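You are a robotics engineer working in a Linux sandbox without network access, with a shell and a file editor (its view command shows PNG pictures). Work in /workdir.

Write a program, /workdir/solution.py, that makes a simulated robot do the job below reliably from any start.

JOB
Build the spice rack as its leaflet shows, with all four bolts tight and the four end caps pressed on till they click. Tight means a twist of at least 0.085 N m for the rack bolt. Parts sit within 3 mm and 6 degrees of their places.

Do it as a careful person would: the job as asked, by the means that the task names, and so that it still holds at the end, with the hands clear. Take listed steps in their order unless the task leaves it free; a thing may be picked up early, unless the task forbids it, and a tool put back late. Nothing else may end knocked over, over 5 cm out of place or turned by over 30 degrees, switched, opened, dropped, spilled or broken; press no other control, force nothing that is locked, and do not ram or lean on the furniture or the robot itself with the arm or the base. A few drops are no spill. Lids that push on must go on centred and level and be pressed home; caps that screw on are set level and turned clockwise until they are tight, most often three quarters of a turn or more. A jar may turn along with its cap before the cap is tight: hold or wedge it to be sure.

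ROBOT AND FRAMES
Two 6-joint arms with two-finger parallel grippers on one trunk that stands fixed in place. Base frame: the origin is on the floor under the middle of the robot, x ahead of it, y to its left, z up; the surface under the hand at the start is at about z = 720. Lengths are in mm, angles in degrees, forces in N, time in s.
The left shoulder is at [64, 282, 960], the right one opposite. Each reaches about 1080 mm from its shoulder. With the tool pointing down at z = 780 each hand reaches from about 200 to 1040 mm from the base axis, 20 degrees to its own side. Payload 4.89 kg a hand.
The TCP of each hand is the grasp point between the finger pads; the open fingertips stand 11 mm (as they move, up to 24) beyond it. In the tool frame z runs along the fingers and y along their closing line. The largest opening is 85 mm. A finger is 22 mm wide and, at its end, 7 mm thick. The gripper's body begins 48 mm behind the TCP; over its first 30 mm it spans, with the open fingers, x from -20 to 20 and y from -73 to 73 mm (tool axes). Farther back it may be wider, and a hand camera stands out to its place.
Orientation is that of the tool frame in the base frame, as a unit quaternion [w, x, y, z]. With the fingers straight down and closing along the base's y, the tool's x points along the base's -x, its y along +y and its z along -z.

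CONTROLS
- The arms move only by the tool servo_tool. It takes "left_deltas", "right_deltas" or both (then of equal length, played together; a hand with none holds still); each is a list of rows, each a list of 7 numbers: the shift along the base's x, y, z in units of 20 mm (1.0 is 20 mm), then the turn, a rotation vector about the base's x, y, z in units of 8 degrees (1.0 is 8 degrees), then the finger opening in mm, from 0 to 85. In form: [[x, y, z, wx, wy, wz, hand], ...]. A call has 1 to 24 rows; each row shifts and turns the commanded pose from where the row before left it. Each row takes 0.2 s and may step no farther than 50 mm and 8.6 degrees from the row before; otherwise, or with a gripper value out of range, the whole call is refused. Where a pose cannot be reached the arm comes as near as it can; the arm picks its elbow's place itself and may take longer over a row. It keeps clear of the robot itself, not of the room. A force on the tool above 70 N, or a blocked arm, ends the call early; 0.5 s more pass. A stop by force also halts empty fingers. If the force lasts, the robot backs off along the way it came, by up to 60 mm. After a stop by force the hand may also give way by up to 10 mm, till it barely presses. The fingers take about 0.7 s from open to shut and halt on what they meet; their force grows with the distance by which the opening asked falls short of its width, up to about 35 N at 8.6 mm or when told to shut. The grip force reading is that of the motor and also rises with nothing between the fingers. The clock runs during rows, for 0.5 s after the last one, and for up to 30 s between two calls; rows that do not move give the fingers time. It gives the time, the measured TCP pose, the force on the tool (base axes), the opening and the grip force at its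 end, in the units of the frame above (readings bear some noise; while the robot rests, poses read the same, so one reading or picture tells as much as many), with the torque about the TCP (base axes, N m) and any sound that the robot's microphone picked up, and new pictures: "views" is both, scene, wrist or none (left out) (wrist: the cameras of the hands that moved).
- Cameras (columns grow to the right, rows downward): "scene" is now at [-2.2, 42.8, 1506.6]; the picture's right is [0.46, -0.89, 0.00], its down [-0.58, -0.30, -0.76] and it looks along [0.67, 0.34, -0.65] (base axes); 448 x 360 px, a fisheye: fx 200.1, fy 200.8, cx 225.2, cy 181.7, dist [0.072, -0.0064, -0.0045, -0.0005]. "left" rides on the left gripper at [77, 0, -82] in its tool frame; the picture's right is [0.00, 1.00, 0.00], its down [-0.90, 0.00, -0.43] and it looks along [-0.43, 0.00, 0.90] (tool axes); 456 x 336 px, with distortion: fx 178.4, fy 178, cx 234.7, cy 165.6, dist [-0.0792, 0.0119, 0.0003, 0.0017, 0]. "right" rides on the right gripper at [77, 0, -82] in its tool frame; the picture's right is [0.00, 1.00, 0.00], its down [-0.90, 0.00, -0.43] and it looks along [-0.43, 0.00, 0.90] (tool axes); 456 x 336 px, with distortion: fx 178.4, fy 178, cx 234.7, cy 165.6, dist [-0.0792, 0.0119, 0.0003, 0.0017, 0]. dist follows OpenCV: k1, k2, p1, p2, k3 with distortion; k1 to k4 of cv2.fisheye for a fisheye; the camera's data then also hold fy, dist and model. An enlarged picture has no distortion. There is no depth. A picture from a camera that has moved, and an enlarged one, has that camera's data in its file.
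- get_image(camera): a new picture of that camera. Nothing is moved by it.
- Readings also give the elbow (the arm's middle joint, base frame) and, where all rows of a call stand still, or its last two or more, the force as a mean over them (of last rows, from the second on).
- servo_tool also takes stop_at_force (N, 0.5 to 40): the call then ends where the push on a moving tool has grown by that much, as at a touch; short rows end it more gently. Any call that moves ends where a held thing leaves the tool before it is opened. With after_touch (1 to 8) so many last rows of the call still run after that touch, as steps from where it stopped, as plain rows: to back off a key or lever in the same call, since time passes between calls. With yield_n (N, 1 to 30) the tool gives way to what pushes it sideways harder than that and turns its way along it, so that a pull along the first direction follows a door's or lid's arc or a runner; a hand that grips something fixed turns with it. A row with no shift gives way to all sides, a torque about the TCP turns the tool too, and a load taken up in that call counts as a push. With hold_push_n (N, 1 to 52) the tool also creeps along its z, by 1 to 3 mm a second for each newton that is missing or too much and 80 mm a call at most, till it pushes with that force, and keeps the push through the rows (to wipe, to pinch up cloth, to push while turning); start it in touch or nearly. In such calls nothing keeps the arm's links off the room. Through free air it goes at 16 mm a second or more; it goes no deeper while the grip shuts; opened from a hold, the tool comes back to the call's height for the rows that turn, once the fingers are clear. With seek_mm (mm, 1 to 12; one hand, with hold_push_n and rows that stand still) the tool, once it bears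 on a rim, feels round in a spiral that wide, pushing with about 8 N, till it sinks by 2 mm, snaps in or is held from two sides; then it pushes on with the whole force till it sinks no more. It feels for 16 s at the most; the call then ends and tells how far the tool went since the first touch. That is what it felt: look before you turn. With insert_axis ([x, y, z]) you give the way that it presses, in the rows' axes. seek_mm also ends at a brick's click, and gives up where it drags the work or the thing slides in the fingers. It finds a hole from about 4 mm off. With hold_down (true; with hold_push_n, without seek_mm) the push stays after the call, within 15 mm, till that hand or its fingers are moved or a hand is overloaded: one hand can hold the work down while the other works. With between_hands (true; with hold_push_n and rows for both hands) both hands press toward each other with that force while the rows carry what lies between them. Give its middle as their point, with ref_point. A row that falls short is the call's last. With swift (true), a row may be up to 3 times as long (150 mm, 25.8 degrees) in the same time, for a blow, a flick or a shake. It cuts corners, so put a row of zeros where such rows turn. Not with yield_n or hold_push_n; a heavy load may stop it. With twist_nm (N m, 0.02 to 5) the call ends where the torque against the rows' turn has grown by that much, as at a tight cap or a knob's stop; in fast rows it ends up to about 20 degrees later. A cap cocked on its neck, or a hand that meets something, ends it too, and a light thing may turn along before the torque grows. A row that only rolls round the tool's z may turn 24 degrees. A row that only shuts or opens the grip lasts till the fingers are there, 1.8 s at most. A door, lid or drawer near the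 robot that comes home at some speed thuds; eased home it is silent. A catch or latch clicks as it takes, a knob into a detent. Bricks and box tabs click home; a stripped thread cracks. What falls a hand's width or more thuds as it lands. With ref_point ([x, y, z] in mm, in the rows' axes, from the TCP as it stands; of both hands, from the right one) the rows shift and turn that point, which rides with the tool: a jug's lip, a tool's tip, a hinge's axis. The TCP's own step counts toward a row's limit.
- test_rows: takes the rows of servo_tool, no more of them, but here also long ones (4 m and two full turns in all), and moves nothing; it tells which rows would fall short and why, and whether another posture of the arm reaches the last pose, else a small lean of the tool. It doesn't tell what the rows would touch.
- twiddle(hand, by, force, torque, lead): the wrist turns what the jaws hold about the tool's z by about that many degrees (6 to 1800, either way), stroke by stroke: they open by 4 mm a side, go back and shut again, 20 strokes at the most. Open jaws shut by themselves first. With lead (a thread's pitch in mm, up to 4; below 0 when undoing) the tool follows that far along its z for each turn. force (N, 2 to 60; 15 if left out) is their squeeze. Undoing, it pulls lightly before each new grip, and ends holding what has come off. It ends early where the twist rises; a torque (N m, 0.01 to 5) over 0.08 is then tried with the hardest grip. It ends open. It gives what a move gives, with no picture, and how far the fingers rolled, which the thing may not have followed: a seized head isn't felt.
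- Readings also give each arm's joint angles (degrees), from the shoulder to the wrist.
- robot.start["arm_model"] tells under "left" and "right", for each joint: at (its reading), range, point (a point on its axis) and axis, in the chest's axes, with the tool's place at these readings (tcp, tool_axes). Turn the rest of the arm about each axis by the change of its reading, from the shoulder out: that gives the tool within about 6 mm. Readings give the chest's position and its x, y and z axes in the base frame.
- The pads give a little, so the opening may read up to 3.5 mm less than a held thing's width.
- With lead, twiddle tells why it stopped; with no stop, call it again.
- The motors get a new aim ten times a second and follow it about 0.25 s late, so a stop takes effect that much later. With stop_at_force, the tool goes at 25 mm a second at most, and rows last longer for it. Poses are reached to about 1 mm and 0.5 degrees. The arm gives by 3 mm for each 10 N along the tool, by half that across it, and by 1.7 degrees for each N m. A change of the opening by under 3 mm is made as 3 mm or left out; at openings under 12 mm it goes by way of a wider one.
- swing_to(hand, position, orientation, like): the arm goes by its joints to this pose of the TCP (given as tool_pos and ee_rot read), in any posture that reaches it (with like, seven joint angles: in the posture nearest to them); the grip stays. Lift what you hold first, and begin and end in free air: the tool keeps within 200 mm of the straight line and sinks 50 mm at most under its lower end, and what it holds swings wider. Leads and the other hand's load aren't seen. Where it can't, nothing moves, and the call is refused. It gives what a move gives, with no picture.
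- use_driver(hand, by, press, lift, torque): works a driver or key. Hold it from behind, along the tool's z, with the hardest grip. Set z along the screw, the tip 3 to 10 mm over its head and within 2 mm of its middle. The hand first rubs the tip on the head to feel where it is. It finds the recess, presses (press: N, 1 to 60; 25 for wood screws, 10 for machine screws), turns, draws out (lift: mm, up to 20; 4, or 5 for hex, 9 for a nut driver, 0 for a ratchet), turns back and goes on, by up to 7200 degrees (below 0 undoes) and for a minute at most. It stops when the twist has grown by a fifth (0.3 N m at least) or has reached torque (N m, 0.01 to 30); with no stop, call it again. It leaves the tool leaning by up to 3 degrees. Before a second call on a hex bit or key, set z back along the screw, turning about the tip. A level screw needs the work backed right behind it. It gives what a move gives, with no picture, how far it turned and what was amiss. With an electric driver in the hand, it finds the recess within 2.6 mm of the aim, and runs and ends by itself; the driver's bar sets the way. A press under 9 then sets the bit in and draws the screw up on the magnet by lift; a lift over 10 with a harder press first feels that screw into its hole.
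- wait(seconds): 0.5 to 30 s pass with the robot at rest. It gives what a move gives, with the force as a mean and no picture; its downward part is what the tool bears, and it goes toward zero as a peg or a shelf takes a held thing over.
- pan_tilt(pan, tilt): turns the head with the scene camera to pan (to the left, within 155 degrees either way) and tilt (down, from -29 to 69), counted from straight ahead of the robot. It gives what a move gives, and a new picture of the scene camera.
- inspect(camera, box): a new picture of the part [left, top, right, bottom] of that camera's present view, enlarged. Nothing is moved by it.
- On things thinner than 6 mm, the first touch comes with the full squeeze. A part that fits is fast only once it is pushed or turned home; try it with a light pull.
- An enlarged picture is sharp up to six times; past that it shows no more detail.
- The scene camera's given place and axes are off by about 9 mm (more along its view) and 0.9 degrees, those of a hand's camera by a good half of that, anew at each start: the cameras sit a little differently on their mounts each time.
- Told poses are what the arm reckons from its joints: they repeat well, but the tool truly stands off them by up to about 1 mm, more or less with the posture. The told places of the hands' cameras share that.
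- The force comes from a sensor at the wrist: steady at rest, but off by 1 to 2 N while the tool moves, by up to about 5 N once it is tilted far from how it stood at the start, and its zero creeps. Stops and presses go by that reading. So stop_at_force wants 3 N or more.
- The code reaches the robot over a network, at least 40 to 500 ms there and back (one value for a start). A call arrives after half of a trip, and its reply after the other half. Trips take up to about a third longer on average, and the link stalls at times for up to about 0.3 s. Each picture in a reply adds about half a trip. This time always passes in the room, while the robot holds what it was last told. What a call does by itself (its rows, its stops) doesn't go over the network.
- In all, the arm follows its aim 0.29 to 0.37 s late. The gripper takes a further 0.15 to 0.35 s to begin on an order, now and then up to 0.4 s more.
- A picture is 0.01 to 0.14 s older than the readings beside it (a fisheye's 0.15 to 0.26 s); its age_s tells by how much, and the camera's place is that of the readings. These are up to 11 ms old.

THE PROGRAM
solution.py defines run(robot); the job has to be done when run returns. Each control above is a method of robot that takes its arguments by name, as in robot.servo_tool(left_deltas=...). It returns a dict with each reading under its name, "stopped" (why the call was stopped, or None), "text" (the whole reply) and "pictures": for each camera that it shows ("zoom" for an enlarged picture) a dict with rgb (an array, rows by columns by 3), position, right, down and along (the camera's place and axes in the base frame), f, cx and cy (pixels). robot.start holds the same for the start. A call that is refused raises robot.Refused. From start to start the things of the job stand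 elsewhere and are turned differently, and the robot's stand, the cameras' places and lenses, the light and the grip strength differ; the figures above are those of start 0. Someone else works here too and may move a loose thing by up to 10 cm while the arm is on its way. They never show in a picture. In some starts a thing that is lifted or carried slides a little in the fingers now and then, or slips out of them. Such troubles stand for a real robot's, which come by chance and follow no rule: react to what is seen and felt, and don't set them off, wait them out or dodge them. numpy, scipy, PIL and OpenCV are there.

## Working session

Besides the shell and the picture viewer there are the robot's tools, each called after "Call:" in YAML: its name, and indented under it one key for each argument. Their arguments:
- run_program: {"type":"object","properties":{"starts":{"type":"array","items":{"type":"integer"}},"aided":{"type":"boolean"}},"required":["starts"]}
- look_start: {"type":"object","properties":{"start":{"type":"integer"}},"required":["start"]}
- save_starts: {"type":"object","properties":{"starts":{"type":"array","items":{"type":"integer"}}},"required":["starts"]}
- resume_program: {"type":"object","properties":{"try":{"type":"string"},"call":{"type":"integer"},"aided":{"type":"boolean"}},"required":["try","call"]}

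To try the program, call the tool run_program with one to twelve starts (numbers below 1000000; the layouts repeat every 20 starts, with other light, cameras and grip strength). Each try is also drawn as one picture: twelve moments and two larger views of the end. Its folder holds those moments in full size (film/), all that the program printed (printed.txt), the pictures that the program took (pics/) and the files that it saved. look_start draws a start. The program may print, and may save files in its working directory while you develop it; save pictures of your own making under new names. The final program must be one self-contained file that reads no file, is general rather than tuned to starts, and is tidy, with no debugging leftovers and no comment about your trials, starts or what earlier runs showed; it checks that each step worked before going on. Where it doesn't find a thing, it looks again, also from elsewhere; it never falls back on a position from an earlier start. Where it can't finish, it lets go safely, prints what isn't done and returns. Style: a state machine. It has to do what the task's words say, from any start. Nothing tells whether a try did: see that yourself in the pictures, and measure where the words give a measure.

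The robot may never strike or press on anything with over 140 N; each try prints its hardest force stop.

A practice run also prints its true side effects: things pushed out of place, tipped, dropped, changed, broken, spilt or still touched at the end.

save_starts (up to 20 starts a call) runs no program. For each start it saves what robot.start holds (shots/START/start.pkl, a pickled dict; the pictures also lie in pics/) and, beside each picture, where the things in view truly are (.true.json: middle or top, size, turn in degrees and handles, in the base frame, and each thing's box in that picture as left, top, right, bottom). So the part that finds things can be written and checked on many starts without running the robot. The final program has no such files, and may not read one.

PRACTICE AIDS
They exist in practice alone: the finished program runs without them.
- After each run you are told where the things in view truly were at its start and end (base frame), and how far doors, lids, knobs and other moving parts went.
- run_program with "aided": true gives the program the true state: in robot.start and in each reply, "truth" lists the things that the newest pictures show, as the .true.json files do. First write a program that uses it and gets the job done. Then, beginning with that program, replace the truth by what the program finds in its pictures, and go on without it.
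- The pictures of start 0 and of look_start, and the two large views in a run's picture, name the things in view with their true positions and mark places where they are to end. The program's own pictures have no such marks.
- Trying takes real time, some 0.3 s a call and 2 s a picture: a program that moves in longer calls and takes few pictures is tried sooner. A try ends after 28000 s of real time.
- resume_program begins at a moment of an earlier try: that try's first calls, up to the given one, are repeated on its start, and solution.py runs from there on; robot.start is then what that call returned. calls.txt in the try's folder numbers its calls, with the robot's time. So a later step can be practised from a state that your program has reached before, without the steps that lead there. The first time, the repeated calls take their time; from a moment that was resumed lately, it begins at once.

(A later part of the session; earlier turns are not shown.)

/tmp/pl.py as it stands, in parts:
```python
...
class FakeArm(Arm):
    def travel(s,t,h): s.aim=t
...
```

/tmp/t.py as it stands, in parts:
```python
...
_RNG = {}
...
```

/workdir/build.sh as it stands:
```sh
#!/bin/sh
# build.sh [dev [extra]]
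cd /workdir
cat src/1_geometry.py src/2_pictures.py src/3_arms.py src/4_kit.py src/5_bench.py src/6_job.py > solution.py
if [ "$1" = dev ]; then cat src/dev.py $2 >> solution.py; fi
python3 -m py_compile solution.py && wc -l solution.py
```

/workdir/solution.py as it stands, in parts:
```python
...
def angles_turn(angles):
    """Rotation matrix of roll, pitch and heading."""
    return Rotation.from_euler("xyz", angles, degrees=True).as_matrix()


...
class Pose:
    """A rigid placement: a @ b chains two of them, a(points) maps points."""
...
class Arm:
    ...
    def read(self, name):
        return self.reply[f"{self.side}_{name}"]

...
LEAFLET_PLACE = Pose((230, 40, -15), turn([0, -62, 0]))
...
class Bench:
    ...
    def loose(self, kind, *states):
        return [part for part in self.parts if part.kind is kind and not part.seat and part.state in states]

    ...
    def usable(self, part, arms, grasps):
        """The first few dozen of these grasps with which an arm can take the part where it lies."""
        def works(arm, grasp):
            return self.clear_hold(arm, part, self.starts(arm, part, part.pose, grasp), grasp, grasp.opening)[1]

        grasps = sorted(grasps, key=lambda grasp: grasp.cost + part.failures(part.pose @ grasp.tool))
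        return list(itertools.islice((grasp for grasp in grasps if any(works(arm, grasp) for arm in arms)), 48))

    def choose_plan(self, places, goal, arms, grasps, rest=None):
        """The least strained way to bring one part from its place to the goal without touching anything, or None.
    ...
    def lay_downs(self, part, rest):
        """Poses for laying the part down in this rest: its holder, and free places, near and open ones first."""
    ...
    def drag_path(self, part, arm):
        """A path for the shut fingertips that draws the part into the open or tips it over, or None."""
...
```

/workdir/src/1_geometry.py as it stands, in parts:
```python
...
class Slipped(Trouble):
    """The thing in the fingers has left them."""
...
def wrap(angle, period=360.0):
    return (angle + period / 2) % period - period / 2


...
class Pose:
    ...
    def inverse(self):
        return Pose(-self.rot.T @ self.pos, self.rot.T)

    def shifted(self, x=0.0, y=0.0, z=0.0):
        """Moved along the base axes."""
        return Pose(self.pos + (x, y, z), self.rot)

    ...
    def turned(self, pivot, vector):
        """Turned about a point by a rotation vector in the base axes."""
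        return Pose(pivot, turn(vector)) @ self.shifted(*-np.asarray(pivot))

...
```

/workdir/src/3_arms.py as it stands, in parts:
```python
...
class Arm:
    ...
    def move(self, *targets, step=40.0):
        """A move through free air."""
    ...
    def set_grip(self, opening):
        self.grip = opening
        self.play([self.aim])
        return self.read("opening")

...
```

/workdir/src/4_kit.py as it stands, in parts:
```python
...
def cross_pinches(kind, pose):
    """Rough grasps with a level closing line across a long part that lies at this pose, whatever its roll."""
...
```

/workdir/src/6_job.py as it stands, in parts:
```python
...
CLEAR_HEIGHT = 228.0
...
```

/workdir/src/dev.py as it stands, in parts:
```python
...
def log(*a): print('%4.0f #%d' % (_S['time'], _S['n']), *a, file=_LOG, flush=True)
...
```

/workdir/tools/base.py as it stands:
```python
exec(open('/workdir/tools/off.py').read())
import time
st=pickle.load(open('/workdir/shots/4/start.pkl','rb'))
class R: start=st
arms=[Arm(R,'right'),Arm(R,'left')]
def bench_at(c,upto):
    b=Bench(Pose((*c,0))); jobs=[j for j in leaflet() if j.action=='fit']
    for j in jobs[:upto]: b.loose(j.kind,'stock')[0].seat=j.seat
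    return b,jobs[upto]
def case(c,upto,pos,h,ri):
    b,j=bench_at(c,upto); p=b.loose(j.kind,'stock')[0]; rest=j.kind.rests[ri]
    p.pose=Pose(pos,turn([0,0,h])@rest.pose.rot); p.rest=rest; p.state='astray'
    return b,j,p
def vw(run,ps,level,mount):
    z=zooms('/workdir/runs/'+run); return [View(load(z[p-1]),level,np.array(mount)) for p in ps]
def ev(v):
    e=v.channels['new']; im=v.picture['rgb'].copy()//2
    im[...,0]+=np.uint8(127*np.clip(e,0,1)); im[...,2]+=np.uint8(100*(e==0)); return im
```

```bash
cd /workdir && cmp solution.py old/solution_044.py && diff -r src old/src_044 | head -70; python3 - <<'E'
exec(open('/workdir/tools/base.py').read())
c=(710,80)
for upto in (0,1,2,10):
  for roll,x,z in ((45,6,0),(90,6,0),(-40,-42,6),(40,-150,6),(90,-30,6)):
    b,j=bench_at(c,upto); k=j.kind
    p=b.loose(k,'stock')[-1 if x>-100 else 0]; b.leaflet=b.board@LEAFLET_PLACE
    p.pose=Pose(rot=angles_turn([roll,0,90])); p.rest=k.rests[abs(roll)>50]; p.state='astray'
    p.pose=Pose((c[0]+x,c[1]+295,z),yaw=90)@p.lying; seat=b.rack@j.seat; A=arms[1:]
    L=list(b.lay_downs(p,k.rests[0]))
    print(upto,roll,x,'usable',len(b.usable(p,A,cross_pinches(k,p.pose))),'laydowns',[((l.pos-(*c,0)).round().tolist(),round(l.heading),bool(b.choose_plan({p:l},seat,A,k.grasps))) for l in L][:6],'drag',bool(b.drag_path(p,A[0])))
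E
```

```text
diff -r src/4_kit.py old/src_044/4_kit.py
69d68
<     pinches: object = None                       # a function that gives rough grasps for moving it aside
116c115
< def round_pinches(kind, pose):
---
> def pinches(kind, pose):
133,141d131
< def cross_pinches(kind, pose):
<     """Rough grasps with a level closing line across a long part that lies at this pose, whatever its roll."""
<     level = pose.inverse() @ pose.rolled(kind.centre, 0)
<     _, y, z = level.inverse()(corners_of(kind.rests[1].outline)).T
<     width = np.ptp(y)
<     found = from_above(width, (width + 9, width + 4), -z.min() - 2.5, (-16, -8, 0), (0, -25, 25, -75, 75))
<     return [replace(grasp, tool=level @ turned @ grasp.tool, rough=True) for grasp in found for turned in yaws(180)]
< 
< 
159c149
<     entry=11, leeway=5.5, lever=90, alike=yaws(180), twins=ROLLS, pinches=cross_pinches,
---
>     entry=11, leeway=5.5, lever=90, alike=yaws(180), twins=ROLLS,
203c193
<     entry=5.5, leeway=1.2, lever=0, alike=yaws(15), twins=attitudes(1), pinches=round_pinches, drop=6.5,
---
>     entry=5.5, leeway=1.2, lever=0, alike=yaws(15), twins=attitudes(1), drop=6.5,
225c215
<     entry=6, leeway=3, lever=10, alike=yaws(90), twins=attitudes(90), pinches=round_pinches, drop=2.5,
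---
>     entry=6, leeway=3, lever=10, alike=yaws(90), twins=attitudes(90), drop=2.5,
diff -r src/5_bench.py old/src_044/5_bench.py
16,17c16,17
<         """The part over the point on which it lies; one that can be pinched keeps its present slant."""
<         if not self.kind.pinches:
---
>         """The part over the point on which it lies; a small one at its present slant."""
>         if not self.kind.small:
19c19
<         pose = Pose(rot=angles_turn(self.pose.angles * (1, self.kind.small, 0)))
---
>         pose = Pose(rot=angles_turn(self.pose.angles * (1, 1, 0)))
190c190
<         if part.kind is ROD or (part.kind is SLAT and abs(wrap(pose.angles[0] - rest.roll)) < 15):
---
>         if part.kind in (SLAT, ROD):
306,307c306,307
<         usable = self.usable(part, arms, kind.pinches(kind, part.pose)) if kind.pinches else []
<         rest = next(rest for rest in (part.rest, *rests) if rest.use == "bare")
---
>         usable = self.usable(part, arms, pinches(kind, part.pose)) if kind.small else []
>         rest = part.rest if part.rest.use == "bare" else rests[1]
0 45 6 usable 0 laydowns [([120.0, 120.0, 14.0], 90, True), ([60.0, 300.0, 14.0], 90, False), ([120.0, 60.0, 14.0], 90, True), ([120.0, 0.0, 14.0], 90, True), ([120.0, -60.0, 14.0], 90, True)] drag False
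0 90 6 usable 0 laydowns [([120.0, 120.0, 14.0], 90, True), ([60.0, 300.0, 14.0], 90, False), ([120.0, 60.0, 14.0], 90, True), ([120.0, 0.0, 14.0], 90, True), ([120.0, -60.0, 14.0], 90, True)] drag False
0 -40 -42 usable 0 laydowns [([120.0, 120.0, 14.0], 90, True), ([120.0, 60.0, 14.0], 90, True), ([60.0, 300.0, 14.0], 90, False), ([120.0, 0.0, 14.0], 90, True), ([120.0, -60.0, 14.0], 90, True)] drag False
0 40 -150 usable 0 laydowns [([120.0, 120.0, 14.0], 90, True), ([120.0, 60.0, 14.0], 90, True), ([120.0, 0.0, 14.0], 90, True), ([60.0, 300.0, 14.0], 90, False), ([120.0, -60.0, 14.0], 90, True)] drag True
0 90 -30 usable 0 laydowns [([120.0, 120.0, 14.0], 90, True), ([60.0, 300.0, 14.0], 90, False), ([120.0, 60.0, 14.0], 90, True), ([120.0, 0.0, 14.0], 90, True), ([120.0, -60.0, 14.0], 90, True)] drag False
1 45 6 usable 0 laydowns [([120.0, 120.0, 14.0], 90, True), ([60.0, 300.0, 14.0], 90, False), ([120.0, 60.0, 14.0], 90, True), ([120.0, 0.0, 14.0], 90, True), ([120.0, -60.0, 14.0], 90, True)] drag False
1 90 6 usable 0 laydowns [([120.0, 120.0, 14.0], 90, True), ([60.0, 300.0, 14.0], 90, False), ([120.0, 60.0, 14.0], 90, True), ([120.0, 0.0, 14.0], 90, True), ([120.0, -60.0, 14.0], 90, True)] drag False
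1 -40 -42 usable 0 laydowns [([120.0, 120.0, 14.0], 90, True), ([120.0, 60.0, 14.0], 90, True), ([60.0, 300.0, 14.0], 90, False), ([120.0, 0.0, 14.0], 90, True), ([120.0, -60.0, 14.0], 90, True)] drag False
1 40 -150 usable 48 laydowns [([120.0, 120.0, 14.0], 90, True), ([120.0, 60.0, 14.0], 90, True), ([60.0, 300.0, 14.0], 90, False), ([120.0, 0.0, 14.0], 90, True), ([120.0, -60.0, 14.0], 90, True)] drag True
1 90 -30 usable 0 laydowns [([120.0, 120.0, 14.0], 90, True), ([60.0, 300.0, 14.0], 90, False), ([120.0, 60.0, 14.0], 90, True), ([120.0, 0.0, 14.0], 90, True), ([120.0, -60.0, 14.0], 90, True)] drag False
2 45 6 usable 0 laydowns [([120.0, 120.0, 14.0], 90, True), ([60.0, 300.0, 14.0], 90, False), ([120.0, 60.0, 14.0], 90, True), ([120.0, 0.0, 14.0], 90, True), ([120.0, -60.0, 14.0], 90, True)] drag False
2 90 6 usable 0 laydowns [([120.0, 120.0, 14.0], 90, True), ([60.0, 300.0, 14.0], 90, False), ([120.0, 60.0, 14.0], 90, True), ([120.0, 0.0, 14.0], 90, True), ([120.0, -60.0, 14.0], 90, True)] drag False
2 -40 -42 usable 0 laydowns [([120.0, 120.0, 14.0], 90, True), ([120.0, 60.0, 14.0], 90, True), ([60.0, 300.0, 14.0], 90, False), ([120.0, 0.0, 14.0], 90, True), ([120.0, -60.0, 14.0], 90, True)] drag False
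2 40 -150 usable 48 laydowns [([120.0, 120.0, 14.0], 90, True), ([120.0, 60.0, 14.0], 90, True), ([60.0, 300.0, 14.0], 90, False), ([120.0, 0.0, 14.0], 90, True), ([120.0, -60.0, 14.0], 90, True)] drag True
2 90 -30 usable 0 laydowns [([120.0, 120.0, 14.0], 90, True), ([60.0, 300.0, 14.0], 90, False), ([120.0, 60.0, 14.0], 90, True), ([120.0, 0.0, 14.0], 90, True), ([120.0, -60.0, 14.0], 90, True)] drag False
10 45 6 usable 34 laydowns [([60.0, 300.0, 14.0], 90, True), ([120.0, 120.0, 14.0], 90, True), ([120.0, 30.0, 14.0], 90, True), ([120.0, -30.0, 14.0], 90, True)] drag True
10 90 6 usable 34 laydowns [([60.0, 300.0, 14.0], 90, True), ([120.0, 120.0, 14.0], 90, True), ([120.0, 30.0, 14.0], 90, True), ([120.0, -30.0, 14.0], 90, True)] drag True
10 -40 -42 usable 0 laydowns [([60.0, 300.0, 14.0], 90, True), ([120.0, 120.0, 14.0], 90, True), ([120.0, 30.0, 14.0], 90, True), ([120.0, -30.0, 14.0], 90, True)] drag True
10 40 -150 usable 48 laydowns [([60.0, 300.0, 14.0], 90, True), ([120.0, 30.0, 14.0], 90, True), ([120.0, 120.0, 14.0], 90, True), ([120.0, -30.0, 14.0], 90, True)] drag True
10 90 -30 usable 0 laydowns [([60.0, 300.0, 14.0], 90, True), ([120.0, 120.0, 14.0], 90, True), ([120.0, 30.0, 14.0], 90, True), ([120.0, -30.0, 14.0], 90, True)] drag True
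```

```bash
cd /workdir && cat > /tmp/sc.py <<'E'
DROPS = {'slat': 1}
SPAN = (0.0, 0.95)
SEED = 21
REAL_LIMIT = 3300
def SKIP(k, j):
    return 6 <= k <= 9 or k >= 12
E
cat > /tmp/gap.py <<'E'
_H0 = HOOK
def HOOK(b, state):
    # the last slat is first let fall just over the gap between the rails' ends and the pegs
    if state.__name__ == 'carry' and len(b.jobs) == 1 and not b.plan.rest and not _RNG.get('gap'):
        _RNG['gap'] = 1; a = b.arm
        rng = np.random.default_rng(int(b.bench.board.pos[1] * 100) % 9973 + SEED)
        x = rng.uniform(-1, 11)
        goal = Pose(b.bench.board((x, 295, 40)), b.plan.start.rot)
        goal = goal.turned(goal.pos, (0, 0, wrap(b.bench.board.yaw + 90 - goal.heading, 180)))
        a.travel(goal @ b.held.inverse(), CLEAR_HEIGHT)
        a.set_grip(26.); a.move(a.aim.shifted(z=60))
        log('DROP gap x %.1f' % x)
        raise Slipped('dropped on purpose')
    return _H0(b, state)
E
cat /tmp/sc.py /tmp/d.py /tmp/gap.py > /tmp/t.py && ./build.sh dev /tmp/t.py && python3 -c "import solution"
```

```text
2165 solution.py
```

Call:
run_program:
  starts: [0,2,3,4,6,8,9,14,15,17]
  aided: true

```text
start 0: the program ran to its end; ended at 2110 s after 781 calls; force stops 0; side effects: none; picture: runs/045_start0/film.png
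truly, at the start (base frame, mm): bamboo slat middle [545.0, 375.0, 748.0], turned -90.0 degrees; bamboo slat middle [581.0, 375.0, 748.0], turned -90.0 degrees; bamboo slat middle [617.0, 375.0, 748.0], turned -90.0 degrees; bamboo slat middle [653.0, 375.0, 748.0], turned -90.0 degrees; bamboo slat middle [689.0, 375.0, 748.0], turned -90.0 degrees; side frame middle [782.0, 430.0, 815.0], turned -90.0 degrees; guard rod middle [690.0, -120.0, 754.0], turned 0.0 degrees; side frame middle [782.0, 340.0, 815.0], turned -90.0 degrees; guard rod middle [690.0, -160.0, 754.0], turned 0.0 degrees; upper shelf middle [570.0, 80.0, 755.0], turned -90.0 degrees; end cap middle [555.0, -222.0, 748.0], turned -90.0 degrees; end cap middle [603.0, -222.0, 748.0], turned -90.0 degrees; end cap middle [651.0, -222.0, 748.0], turned -90.0 degrees; end cap middle [699.0, -222.0, 748.0], turned -90.0 degrees; red hex key middle [780.0, -255.0, 787.0], turned 0.0 degrees; spice rack base middle [710.0, 80.0, 750.0], turned -90.0 degrees
truly, at the end (base frame, mm): bamboo slat middle [744.0, 80.0, 755.0], turned -90.0 degrees; bamboo slat middle [682.0, 70.0, 881.0], turned -85.0 degrees; bamboo slat middle [710.0, 81.0, 755.0], turned 90.0 degrees; bamboo slat middle [715.0, 73.0, 881.0], turned -85.0 degrees; bamboo slat middle [676.0, 81.0, 755.0], turned 90.0 degrees; side frame middle [686.0, 211.0, 824.0], turned -85.0 degrees; guard rod middle [690.0, -120.0, 754.0], turned 0.0 degrees; side frame middle [710.0, -54.0, 823.0], turned -90.0 degrees; guard rod middle [690.0, -160.0, 754.0], turned 0.0 degrees; upper shelf middle [698.0, 71.0, 872.0], turned -85.0 degrees; end cap middle [555.0, -222.0, 748.0], turned -90.0 degrees; end cap middle [603.0, -222.0, 748.0],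 turned -90.0 degrees; end cap middle [651.0, -222.0, 748.0], turned -90.0 degrees; end cap middle [699.0, -222.0, 748.0], turned -90.0 degrees
trouble with the slat: dropped on purpose
trouble with the slat: dropped on purpose
trouble with the slat: dropped on purpose
trouble with the upper shelf: the upper shelf does not go into its place
trouble with the upper shelf: the upper shelf does not go into its place
trouble with the slat: dropped on purpose
trouble with the slat: no slat can be taken
trouble with the slat: dropped on purpose
trouble with the slat: dropped on purpose
the spice rack is built

start 2: the program ran to its end; ended at 1681 s after 622 calls; force stops 0; side effects: none; picture: runs/045_start2/film.png
truly, at the start (base frame, mm): bamboo slat middle [595.0, 425.0, 748.0], turned -90.0 degrees; bamboo slat middle [631.0, 425.0, 748.0], turned -90.0 degrees; bamboo slat middle [667.0, 425.0, 748.0], turned -90.0 degrees; bamboo slat middle [703.0, 425.0, 748.0], turned -90.0 degrees; bamboo slat middle [739.0, 425.0, 748.0], turned -90.0 degrees; side frame middle [832.0, 480.0, 815.0], turned -90.0 degrees; guard rod middle [740.0, -70.0, 754.0], turned 0.0 degrees; side frame middle [832.0, 390.0, 815.0], turned -90.0 degrees; guard rod middle [740.0, -110.0, 754.0], turned 0.0 degrees; upper shelf middle [620.0, 130.0, 755.0], turned -90.0 degrees; end cap middle [605.0, -172.0, 748.0], turned -90.0 degrees; end cap middle [653.0, -172.0, 748.0], turned -90.0 degrees; end cap middle [701.0, -172.0, 748.0], turned -90.0 degrees; end cap middle [749.0, -172.0, 748.0], turned -90.0 degrees; red hex key middle [830.0, -205.0, 787.0], turned 0.0 degrees; spice rack board middle [740.0, 130.0, 747.0], turned -90.0 degrees
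truly, at the end (base frame, mm): bamboo slat middle [794.0, 129.0, 755.0], turned 90.0 degrees; bamboo slat middle [743.0, 130.0, 880.0], turned -90.0 degrees; bamboo slat middle [760.0, 130.0, 755.0], turned -90.0 degrees; bamboo slat middle [726.0, 130.0, 755.0], turned -90.0 degrees; bamboo slat middle [777.0, 130.0, 880.0], turned -90.0 degrees; side frame middle [760.0, 265.0, 823.0], turned -90.0 degrees; guard rod middle [740.0, -70.0, 754.0], turned 0.0 degrees; side frame middle [761.0, -5.0, 823.0], turned -90.0 degrees; guard rod middle [740.0, -110.0, 754.0], turned 0.0 degrees; upper shelf middle [760.0, 130.0, 871.0], turned -90.0 degrees; end cap middle [605.0, -172.0, 748.0], turned -90.0 degrees; end cap middle [653.0, -172.0, 748.0], turned -90.0 degrees; end cap middle [701.0, -172.0, 748.0], turned -90.0 degrees; end cap middle [749.0, -172.0, 748.0], turned -90.0 degrees
trouble with the slat: dropped on purpose
trouble with the slat: dropped on purpose
trouble with the slat: dropped on purpose
trouble with the slat: dropped on purpose
trouble with the slat: dropped on purpose
trouble with the slat: dropped on purpose
the spice rack is built

start 3: the program ran to its end; ended at 1296 s after 513 calls; force stops 0; side effects: none; picture: runs/045_start3/film.png
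truly, at the start (base frame, mm): bamboo slat middle [595.0, 325.0, 748.0], turned -90.0 degrees; bamboo slat middle [631.0, 325.0, 748.0], turned -90.0 degrees; bamboo slat middle [667.0, 325.0, 748.0], turned -90.0 degrees; bamboo slat middle [703.0, 325.0, 748.0], turned -90.0 degrees; bamboo slat middle [739.0, 325.0, 748.0], turned -90.0 degrees; side frame middle [832.0, 380.0, 815.0], turned -90.0 degrees; guard rod middle [740.0, -170.0, 754.0], turned 0.0 degrees; side frame middle [832.0, 290.0, 815.0], turned -90.0 degrees; guard rod middle [740.0, -210.0, 754.0], turned 0.0 degrees; upper shelf middle [620.0, 30.0, 755.0], turned -90.0 degrees; rack bolt middle [600.0, -335.0, 749.0], turned -90.0 degrees; end cap middle [605.0, -272.0, 748.0], turned -90.0 degrees; rack bolt middle [635.0, -335.0, 749.0], turned -90.0 degrees; end cap middle [653.0, -272.0, 748.0], turned -90.0 degrees; end cap middle [701.0, -272.0, 748.0], turned -90.0 degrees; rack bolt middle [705.0, -335.0, 749.0], turned -90.0 degrees
truly, at the end (base frame, mm): bamboo slat middle [794.0, 30.0, 755.0], turned -90.0 degrees; bamboo slat middle [760.0, 31.0, 755.0], turned 90.0 degrees; bamboo slat middle [727.0, 29.0, 755.0], turned -90.0 degrees; bamboo slat middle [777.0, 31.0, 880.0], turned 90.0 degrees; bamboo slat middle [743.0, 30.0, 880.0], turned -90.0 degrees; side frame middle [760.0, 165.0, 823.0], turned -90.0 degrees; guard rod middle [740.0, -170.0, 754.0], turned 0.0 degrees; side frame middle [760.0, -105.0, 823.0], turned -90.0 degrees; guard rod middle [740.0, -210.0, 754.0], turned 0.0 degrees; upper shelf middle [760.0, 30.0, 871.0], turned -90.0 degrees; end cap middle [605.0, -272.0, 748.0], turned -90.0 degrees; end cap middle [653.0, -272.0, 748.0],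 turned -90.0 degrees; end cap middle [701.0, -272.0, 748.0], turned -90.0 degrees; end cap middle [749.0, -272.0, 748.0], turned -90.0 degrees
trouble with the slat: dropped on purpose
trouble with the slat: dropped on purpose
trouble with the slat: dropped on purpose
trouble with the slat: dropped on purpose
trouble with the slat: dropped on purpose
trouble with the slat: dropped on purpose
the spice rack is built

start 4: the program ran to its end; ended at 1148 s after 481 calls; force stops 0; side effects: none; picture: runs/045_start4/film.png
truly, at the start (base frame, mm): bamboo slat middle [545.0, 275.0, 748.0], turned -90.0 degrees; bamboo slat middle [581.0, 275.0, 748.0], turned -90.0 degrees; bamboo slat middle [617.0, 275.0, 748.0], turned -90.0 degrees; bamboo slat middle [653.0, 275.0, 748.0], turned -90.0 degrees; bamboo slat middle [689.0, 275.0, 748.0], turned -90.0 degrees; side frame middle [782.0, 330.0, 815.0], turned -90.0 degrees; guard rod middle [690.0, -220.0, 754.0], turned 0.0 degrees; side frame middle [782.0, 240.0, 815.0], turned -90.0 degrees; guard rod middle [690.0, -260.0, 754.0], turned 0.0 degrees; upper shelf middle [570.0, -20.0, 755.0], turned -90.0 degrees; rack bolt middle [550.0, -385.0, 749.0], turned -90.0 degrees; end cap middle [555.0, -322.0, 748.0], turned -90.0 degrees; end cap middle [603.0, -322.0, 748.0], turned -90.0 degrees; end cap middle [651.0, -322.0, 748.0], turned -90.0 degrees; end cap middle [699.0, -322.0, 748.0], turned -90.0 degrees; red hex key middle [780.0, -355.0, 787.0], turned 0.0 degrees
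truly, at the end (base frame, mm): bamboo slat middle [745.0, -20.0, 755.0], turned -90.0 degrees; bamboo slat middle [711.0, -20.0, 755.0], turned 90.0 degrees; bamboo slat middle [677.0, -20.0, 755.0], turned 90.0 degrees; bamboo slat middle [729.0, -20.0, 880.0], turned -90.0 degrees; bamboo slat middle [695.0, -19.0, 880.0], turned 90.0 degrees; side frame middle [711.0, -155.0, 823.0], turned -90.0 degrees; guard rod middle [690.0, -220.0, 754.0], turned 0.0 degrees; side frame middle [711.0, 115.0, 823.0], turned -90.0 degrees; guard rod middle [690.0, -260.0, 754.0], turned 0.0 degrees; upper shelf middle [711.0, -20.0, 871.0], turned -90.0 degrees; rack bolt middle [550.0, -385.0, 749.0], turned -90.0 degrees; end cap middle [555.0, -322.0, 748.0], turned -90.0 degrees; end cap middle [603.0, -322.0, 748.0], turned -90.0 degrees; end cap middle [651.0, -322.0, 748.0], turned -90.0 degrees; end cap middle [699.0, -322.0, 748.0], turned -90.0 degrees
trouble with the slat: dropped on purpose
trouble with the slat: dropped on purpose
trouble with the slat: dropped on purpose
trouble with the slat: dropped on purpose
trouble with the slat: dropped on purpose
trouble with the slat: dropped on purpose
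the spice rack is built

start 6: the program ran to its end; ended at 1665 s after 757 calls; force stops 0; side effects: none; picture: runs/045_start6/film.png
truly, at the start (base frame, mm): bamboo slat middle [445.0, 425.0, 748.0], turned -90.0 degrees; bamboo slat middle [481.0, 425.0, 748.0], turned -90.0 degrees; bamboo slat middle [517.0, 425.0, 748.0], turned -90.0 degrees; bamboo slat middle [553.0, 425.0, 748.0], turned -90.0 degrees; bamboo slat middle [589.0, 425.0, 748.0], turned -90.0 degrees; side frame middle [682.0, 480.0, 815.0], turned -90.0 degrees; guard rod middle [590.0, -70.0, 754.0], turned 0.0 degrees; side frame middle [682.0, 390.0, 815.0], turned -90.0 degrees; guard rod middle [590.0, -110.0, 754.0], turned 0.0 degrees; upper shelf middle [470.0, 130.0, 755.0], turned -90.0 degrees; rack bolt middle [450.0, -235.0, 749.0], turned -90.0 degrees; end cap middle [455.0, -172.0, 748.0], turned -90.0 degrees; end cap middle [503.0, -172.0, 748.0], turned -90.0 degrees; end cap middle [551.0, -172.0, 748.0], turned -90.0 degrees; end cap middle [599.0, -172.0, 748.0], turned -90.0 degrees; red hex key middle [680.0, -205.0, 787.0], turned 0.0 degrees
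truly, at the end (base frame, mm): bamboo slat middle [644.0, 131.0, 755.0], turned 90.0 degrees; bamboo slat middle [593.0, 129.0, 880.0], turned -90.0 degrees; bamboo slat middle [610.0, 130.0, 755.0], turned -90.0 degrees; bamboo slat middle [575.0, 129.0, 755.0], turned -90.0 degrees; bamboo slat middle [626.0, 130.0, 880.0], turned -89.0 degrees; side frame middle [609.0, 265.0, 823.0], turned -90.0 degrees; guard rod middle [590.0, -70.0, 754.0], turned 0.0 degrees; side frame middle [610.0, -5.0, 823.0], turned -90.0 degrees; guard rod middle [590.0, -110.0, 754.0], turned 0.0 degrees; upper shelf middle [609.0, 129.0, 871.0], turned -90.0 degrees; end cap middle [455.0, -172.0, 748.0], turned -90.0 degrees; end cap middle [503.0, -172.0, 748.0], turned -90.0 degrees; end cap middle [551.0, -172.0, 748.0], turned -90.0 degrees; end cap middle [599.0, -172.0, 748.0], turned -90.0 degrees
trouble with the slat: dropped on purpose
trouble with the slat: the slat does not go into its place
trouble with the slat: dropped on purpose
trouble with the slat: dropped on purpose
trouble with the side frame: the side frame does not go into its place
trouble with the side frame: the side frame does not go into its place
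trouble with the slat: dropped on purpose
trouble with the slat: no slat can be taken
trouble with the slat: dropped on purpose
trouble with the slat: dropped on purpose
the spice rack is built

start 8: the program ran to its end; ended at 1541 s after 599 calls; force stops 0; side effects: none; picture: runs/045_start8/film.png
truly, at the start (base frame, mm): bamboo slat middle [495.0, 375.0, 748.0], turned -90.0 degrees; bamboo slat middle [531.0, 375.0, 748.0], turned -90.0 degrees; bamboo slat middle [567.0, 375.0, 748.0], turned -90.0 degrees; bamboo slat middle [603.0, 375.0, 748.0], turned -90.0 degrees; bamboo slat middle [639.0, 375.0, 748.0], turned -90.0 degrees; side frame middle [732.0, 430.0, 815.0], turned -90.0 degrees; guard rod middle [640.0, -120.0, 754.0], turned 0.0 degrees; side frame middle [732.0, 340.0, 815.0], turned -90.0 degrees; guard rod middle [640.0, -160.0, 754.0], turned 0.0 degrees; upper shelf middle [520.0, 80.0, 755.0], turned -90.0 degrees; end cap middle [505.0, -222.0, 748.0], turned -90.0 degrees; end cap middle [553.0, -222.0, 748.0], turned -90.0 degrees; end cap middle [601.0, -222.0, 748.0], turned -90.0 degrees; rack bolt middle [605.0, -285.0, 749.0], turned -90.0 degrees; end cap middle [649.0, -222.0, 748.0], turned -90.0 degrees; spice rack base middle [660.0, 80.0, 750.0], turned -90.0 degrees
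truly, at the end (base frame, mm): bamboo slat middle [644.0, 80.0, 880.0], turned -90.0 degrees; bamboo slat middle [694.0, 80.0, 755.0], turned -90.0 degrees; bamboo slat middle [660.0, 79.0, 755.0], turned 90.0 degrees; bamboo slat middle [677.0, 80.0, 880.0], turned 90.0 degrees; bamboo slat middle [626.0, 80.0, 755.0], turned 90.0 degrees; side frame middle [660.0, 215.0, 823.0], turned -90.0 degrees; guard rod middle [640.0, -120.0, 754.0], turned 0.0 degrees; side frame middle [660.0, -55.0, 823.0], turned -90.0 degrees; guard rod middle [640.0, -160.0, 754.0], turned 0.0 degrees; upper shelf middle [660.0, 80.0, 871.0], turned -90.0 degrees; end cap middle [505.0, -222.0, 748.0], turned -90.0 degrees; end cap middle [553.0, -222.0, 748.0], turned -90.0 degrees; end cap middle [601.0, -222.0, 748.0], turned -90.0 degrees; rack bolt middle [605.0, -285.0, 749.0], turned -90.0 degrees; end cap middle [649.0, -222.0, 748.0], turned -90.0 degrees
trouble with the slat: dropped on purpose
trouble with the slat: dropped on purpose
trouble with the slat: dropped on purpose
trouble with the slat: dropped on purpose
trouble with the slat: no slat can be taken
trouble with the slat: dropped on purpose
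trouble with the slat: dropped on purpose
the spice rack is built

start 9: the program ran to its end; ended at 1331 s after 556 calls; force stops 0; side effects: none; picture: runs/045_start9/film.png
truly, at the start (base frame, mm): bamboo slat middle [645.0, 225.0, 748.0], turned -90.0 degrees; bamboo slat middle [681.0, 225.0, 748.0], turned -90.0 degrees; bamboo slat middle [717.0, 225.0, 748.0], turned -90.0 degrees; bamboo slat middle [753.0, 225.0, 748.0], turned -90.0 degrees; bamboo slat middle [789.0, 225.0, 748.0], turned -90.0 degrees; side frame middle [882.0, 280.0, 815.0], turned -90.0 degrees; guard rod middle [790.0, -270.0, 754.0], turned 0.0 degrees; side frame middle [882.0, 190.0, 815.0], turned -90.0 degrees; guard rod middle [790.0, -310.0, 754.0], turned 0.0 degrees; upper shelf middle [670.0, -70.0, 755.0], turned -90.0 degrees; rack bolt middle [650.0, -435.0, 749.0], turned -90.0 degrees; end cap middle [655.0, -372.0, 748.0], turned -90.0 degrees; rack bolt middle [685.0, -435.0, 749.0], turned -90.0 degrees; end cap middle [703.0, -372.0, 748.0], turned -90.0 degrees; rack bolt middle [720.0, -435.0, 749.0], turned -90.0 degrees; end cap middle [751.0, -372.0, 748.0], turned -90.0 degrees
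truly, at the end (base frame, mm): bamboo slat middle [827.0, -69.0, 880.0], turned 90.0 degrees; bamboo slat middle [844.0, -69.0, 755.0], turned -90.0 degrees; bamboo slat middle [810.0, -69.0, 755.0], turned 90.0 degrees; bamboo slat middle [777.0, -70.0, 755.0], turned 90.0 degrees; bamboo slat middle [793.0, -69.0, 880.0], turned -90.0 degrees; side frame middle [810.0, -205.0, 823.0], turned -90.0 degrees; guard rod middle [790.0, -270.0, 754.0], turned 0.0 degrees; side frame middle [810.0, 65.0, 823.0], turned -90.0 degrees; guard rod middle [790.0, -310.0, 754.0], turned 0.0 degrees; upper shelf middle [810.0, -69.0, 871.0], turned -90.0 degrees; end cap middle [655.0, -372.0, 748.0], turned -90.0 degrees; end cap middle [703.0, -372.0, 748.0], turned -90.0 degrees; end cap middle [799.0, -372.0, 748.0], turned -90.0 degrees
trouble with the slat: dropped on purpose
trouble with the slat: dropped on purpose
trouble with the slat: dropped on purpose
trouble with the slat: dropped on purpose
trouble with the slat: the part left the fingers
trouble with the slat: the part left the fingers
trouble with the slat: dropped on purpose
the spice rack is built

start 14: the program ran to its end; ended at 1988 s after 764 calls; force stops 0; side effects: none; picture: runs/045_start14/film.png
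truly, at the start (base frame, mm): bamboo slat middle [545.0, 425.0, 748.0], turned -90.0 degrees; bamboo slat middle [581.0, 425.0, 748.0], turned -90.0 degrees; bamboo slat middle [617.0, 425.0, 748.0], turned -90.0 degrees; bamboo slat middle [653.0, 425.0, 748.0], turned -90.0 degrees; bamboo slat middle [689.0, 425.0, 748.0], turned -90.0 degrees; side frame middle [782.0, 480.0, 815.0], turned -90.0 degrees; guard rod middle [690.0, -70.0, 754.0], turned 0.0 degrees; side frame middle [782.0, 390.0, 815.0], turned -90.0 degrees; guard rod middle [690.0, -110.0, 754.0], turned 0.0 degrees; upper shelf middle [570.0, 130.0, 755.0], turned -90.0 degrees; end cap middle [555.0, -172.0, 748.0], turned -90.0 degrees; end cap middle [603.0, -172.0, 748.0], turned -90.0 degrees; end cap middle [651.0, -172.0, 748.0], turned -90.0 degrees; end cap middle [699.0, -172.0, 748.0], turned -90.0 degrees; red hex key middle [780.0, -205.0, 787.0], turned 0.0 degrees; spice rack base middle [710.0, 130.0, 750.0], turned -90.0 degrees
truly, at the end (base frame, mm): bamboo slat middle [744.0, 130.0, 755.0], turned -90.0 degrees; bamboo slat middle [710.0, 130.0, 755.0], turned 90.0 degrees; bamboo slat middle [676.0, 130.0, 755.0], turned -90.0 degrees; bamboo slat middle [728.0, 130.0, 880.0], turned 90.0 degrees; bamboo slat middle [694.0, 129.0, 880.0], turned -90.0 degrees; side frame middle [710.0, 265.0, 823.0], turned -90.0 degrees; guard rod middle [690.0, -70.0, 754.0], turned 0.0 degrees; side frame middle [710.0, -5.0, 823.0], turned -90.0 degrees; guard rod middle [690.0, -110.0, 754.0], turned 0.0 degrees; upper shelf middle [710.0, 129.0, 871.0], turned -90.0 degrees; end cap middle [555.0, -172.0, 748.0], turned -90.0 degrees; end cap middle [603.0, -172.0, 748.0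], turned -90.0 degrees; end cap middle [651.0, -172.0, 748.0], turned -90.0 degrees; end cap middle [699.0, -172.0, 748.0], turned -90.0 degrees
trouble with the slat: dropped on purpose
trouble with the slat: dropped on purpose
trouble with the slat: dropped on purpose
trouble with the slat: dropped on purpose
trouble with the slat: the part left the fingers
trouble with the slat: dropped on purpose
the spice rack is built

start 15: the program ran to its end; ended at 1632 s after 643 calls; force stops 0; side effects: none; picture: runs/045_start15/film.png
truly, at the start (base frame, mm): bamboo slat middle [595.0, 375.0, 748.0], turned -90.0 degrees; bamboo slat middle [631.0, 375.0, 748.0], turned -90.0 degrees; bamboo slat middle [667.0, 375.0, 748.0], turned -90.0 degrees; bamboo slat middle [703.0, 375.0, 748.0], turned -90.0 degrees; bamboo slat middle [739.0, 375.0, 748.0], turned -90.0 degrees; side frame middle [832.0, 430.0, 815.0], turned -90.0 degrees; guard rod middle [740.0, -120.0, 754.0], turned 0.0 degrees; side frame middle [832.0, 340.0, 815.0], turned -90.0 degrees; guard rod middle [740.0, -160.0, 754.0], turned 0.0 degrees; upper shelf middle [620.0, 80.0, 755.0], turned -90.0 degrees; end cap middle [605.0, -222.0, 748.0], turned -90.0 degrees; end cap middle [653.0, -222.0, 748.0], turned -90.0 degrees; end cap middle [701.0, -222.0, 748.0], turned -90.0 degrees; end cap middle [749.0, -222.0, 748.0], turned -90.0 degrees; red hex key middle [830.0, -255.0, 787.0], turned 0.0 degrees; spice rack base middle [760.0, 80.0, 750.0], turned -90.0 degrees
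truly, at the end (base frame, mm): bamboo slat middle [794.0, 80.0, 755.0], turned 90.0 degrees; bamboo slat middle [760.0, 80.0, 755.0], turned 90.0 degrees; bamboo slat middle [726.0, 79.0, 755.0], turned 90.0 degrees; bamboo slat middle [742.0, 79.0, 880.0], turned 90.0 degrees; bamboo slat middle [776.0, 79.0, 880.0], turned -90.0 degrees; side frame middle [760.0, 215.0, 823.0], turned -90.0 degrees; guard rod middle [740.0, -120.0, 754.0], turned 0.0 degrees; side frame middle [760.0, -55.0, 823.0], turned -90.0 degrees; guard rod middle [740.0, -160.0, 754.0], turned 0.0 degrees; upper shelf middle [760.0, 79.0, 871.0], turned -90.0 degrees; end cap middle [605.0, -222.0, 748.0], turned -90.0 degrees; end cap middle [653.0, -222.0, 748.0], turned -90.0 degrees; end cap middle [701.0, -222.0, 748.0], turned -90.0 degrees; end cap middle [749.0, -222.0, 748.0], turned -90.0 degrees
trouble with the slat: dropped on purpose
trouble with the slat: dropped on purpose
trouble with the slat: dropped on purpose
trouble with the slat: dropped on purpose
trouble with the slat: dropped on purpose
trouble with the slat: dropped on purpose
the spice rack is built

start 17: the program ran to its end; ended at 1291 s after 523 calls; force stops 0; side effects: none; picture: runs/045_start17/film.png
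truly, at the start (base frame, mm): bamboo slat middle [495.0, 275.0, 748.0], turned -90.0 degrees; bamboo slat middle [531.0, 275.0, 748.0], turned -90.0 degrees; bamboo slat middle [567.0, 275.0, 748.0], turned -90.0 degrees; bamboo slat middle [603.0, 275.0, 748.0], turned -90.0 degrees; bamboo slat middle [639.0, 275.0, 748.0], turned -90.0 degrees; side frame middle [732.0, 330.0, 815.0], turned -90.0 degrees; guard rod middle [640.0, -220.0, 754.0], turned 0.0 degrees; side frame middle [732.0, 240.0, 815.0], turned -90.0 degrees; guard rod middle [640.0, -260.0, 754.0], turned 0.0 degrees; upper shelf middle [520.0, -20.0, 755.0], turned -90.0 degrees; rack bolt middle [500.0, -385.0, 749.0], turned -90.0 degrees; end cap middle [505.0, -322.0, 748.0], turned -90.0 degrees; rack bolt middle [535.0, -385.0, 749.0], turned -90.0 degrees; end cap middle [553.0, -322.0, 748.0], turned -90.0 degrees; end cap middle [601.0, -322.0, 748.0], turned -90.0 degrees; rack bolt middle [605.0, -385.0, 749.0], turned -90.0 degrees
truly, at the end (base frame, mm): bamboo slat middle [694.0, -21.0, 755.0], turned -90.0 degrees; bamboo slat middle [660.0, -20.0, 755.0], turned -90.0 degrees; bamboo slat middle [643.0, -22.0, 880.0], turned 90.0 degrees; bamboo slat middle [626.0, -21.0, 755.0], turned -90.0 degrees; bamboo slat middle [678.0, -21.0, 880.0], turned -90.0 degrees; side frame middle [660.0, -156.0, 823.0], turned -90.0 degrees; guard rod middle [640.0, -220.0, 754.0], turned 0.0 degrees; side frame middle [660.0, 115.0, 823.0], turned -90.0 degrees; guard rod middle [640.0, -260.0, 754.0], turned 0.0 degrees; upper shelf middle [660.0, -21.0, 871.0], turned -90.0 degrees; end cap middle [505.0, -322.0, 748.0], turned -90.0 degrees; end cap middle [553.0, -322.0,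 748.0], turned -90.0 degrees; end cap middle [601.0, -322.0, 748.0], turned -90.0 degrees; end cap middle [649.0, -322.0, 748.0], turned -90.0 degrees
trouble with the slat: dropped on purpose
trouble with the slat: dropped on purpose
trouble with the slat: dropped on purpose
trouble with the slat: dropped on purpose
trouble with the slat: no slat can be taken
trouble with the slat: the part left the fingers
trouble with the slat: dropped on purpose
the spice rack is built
```

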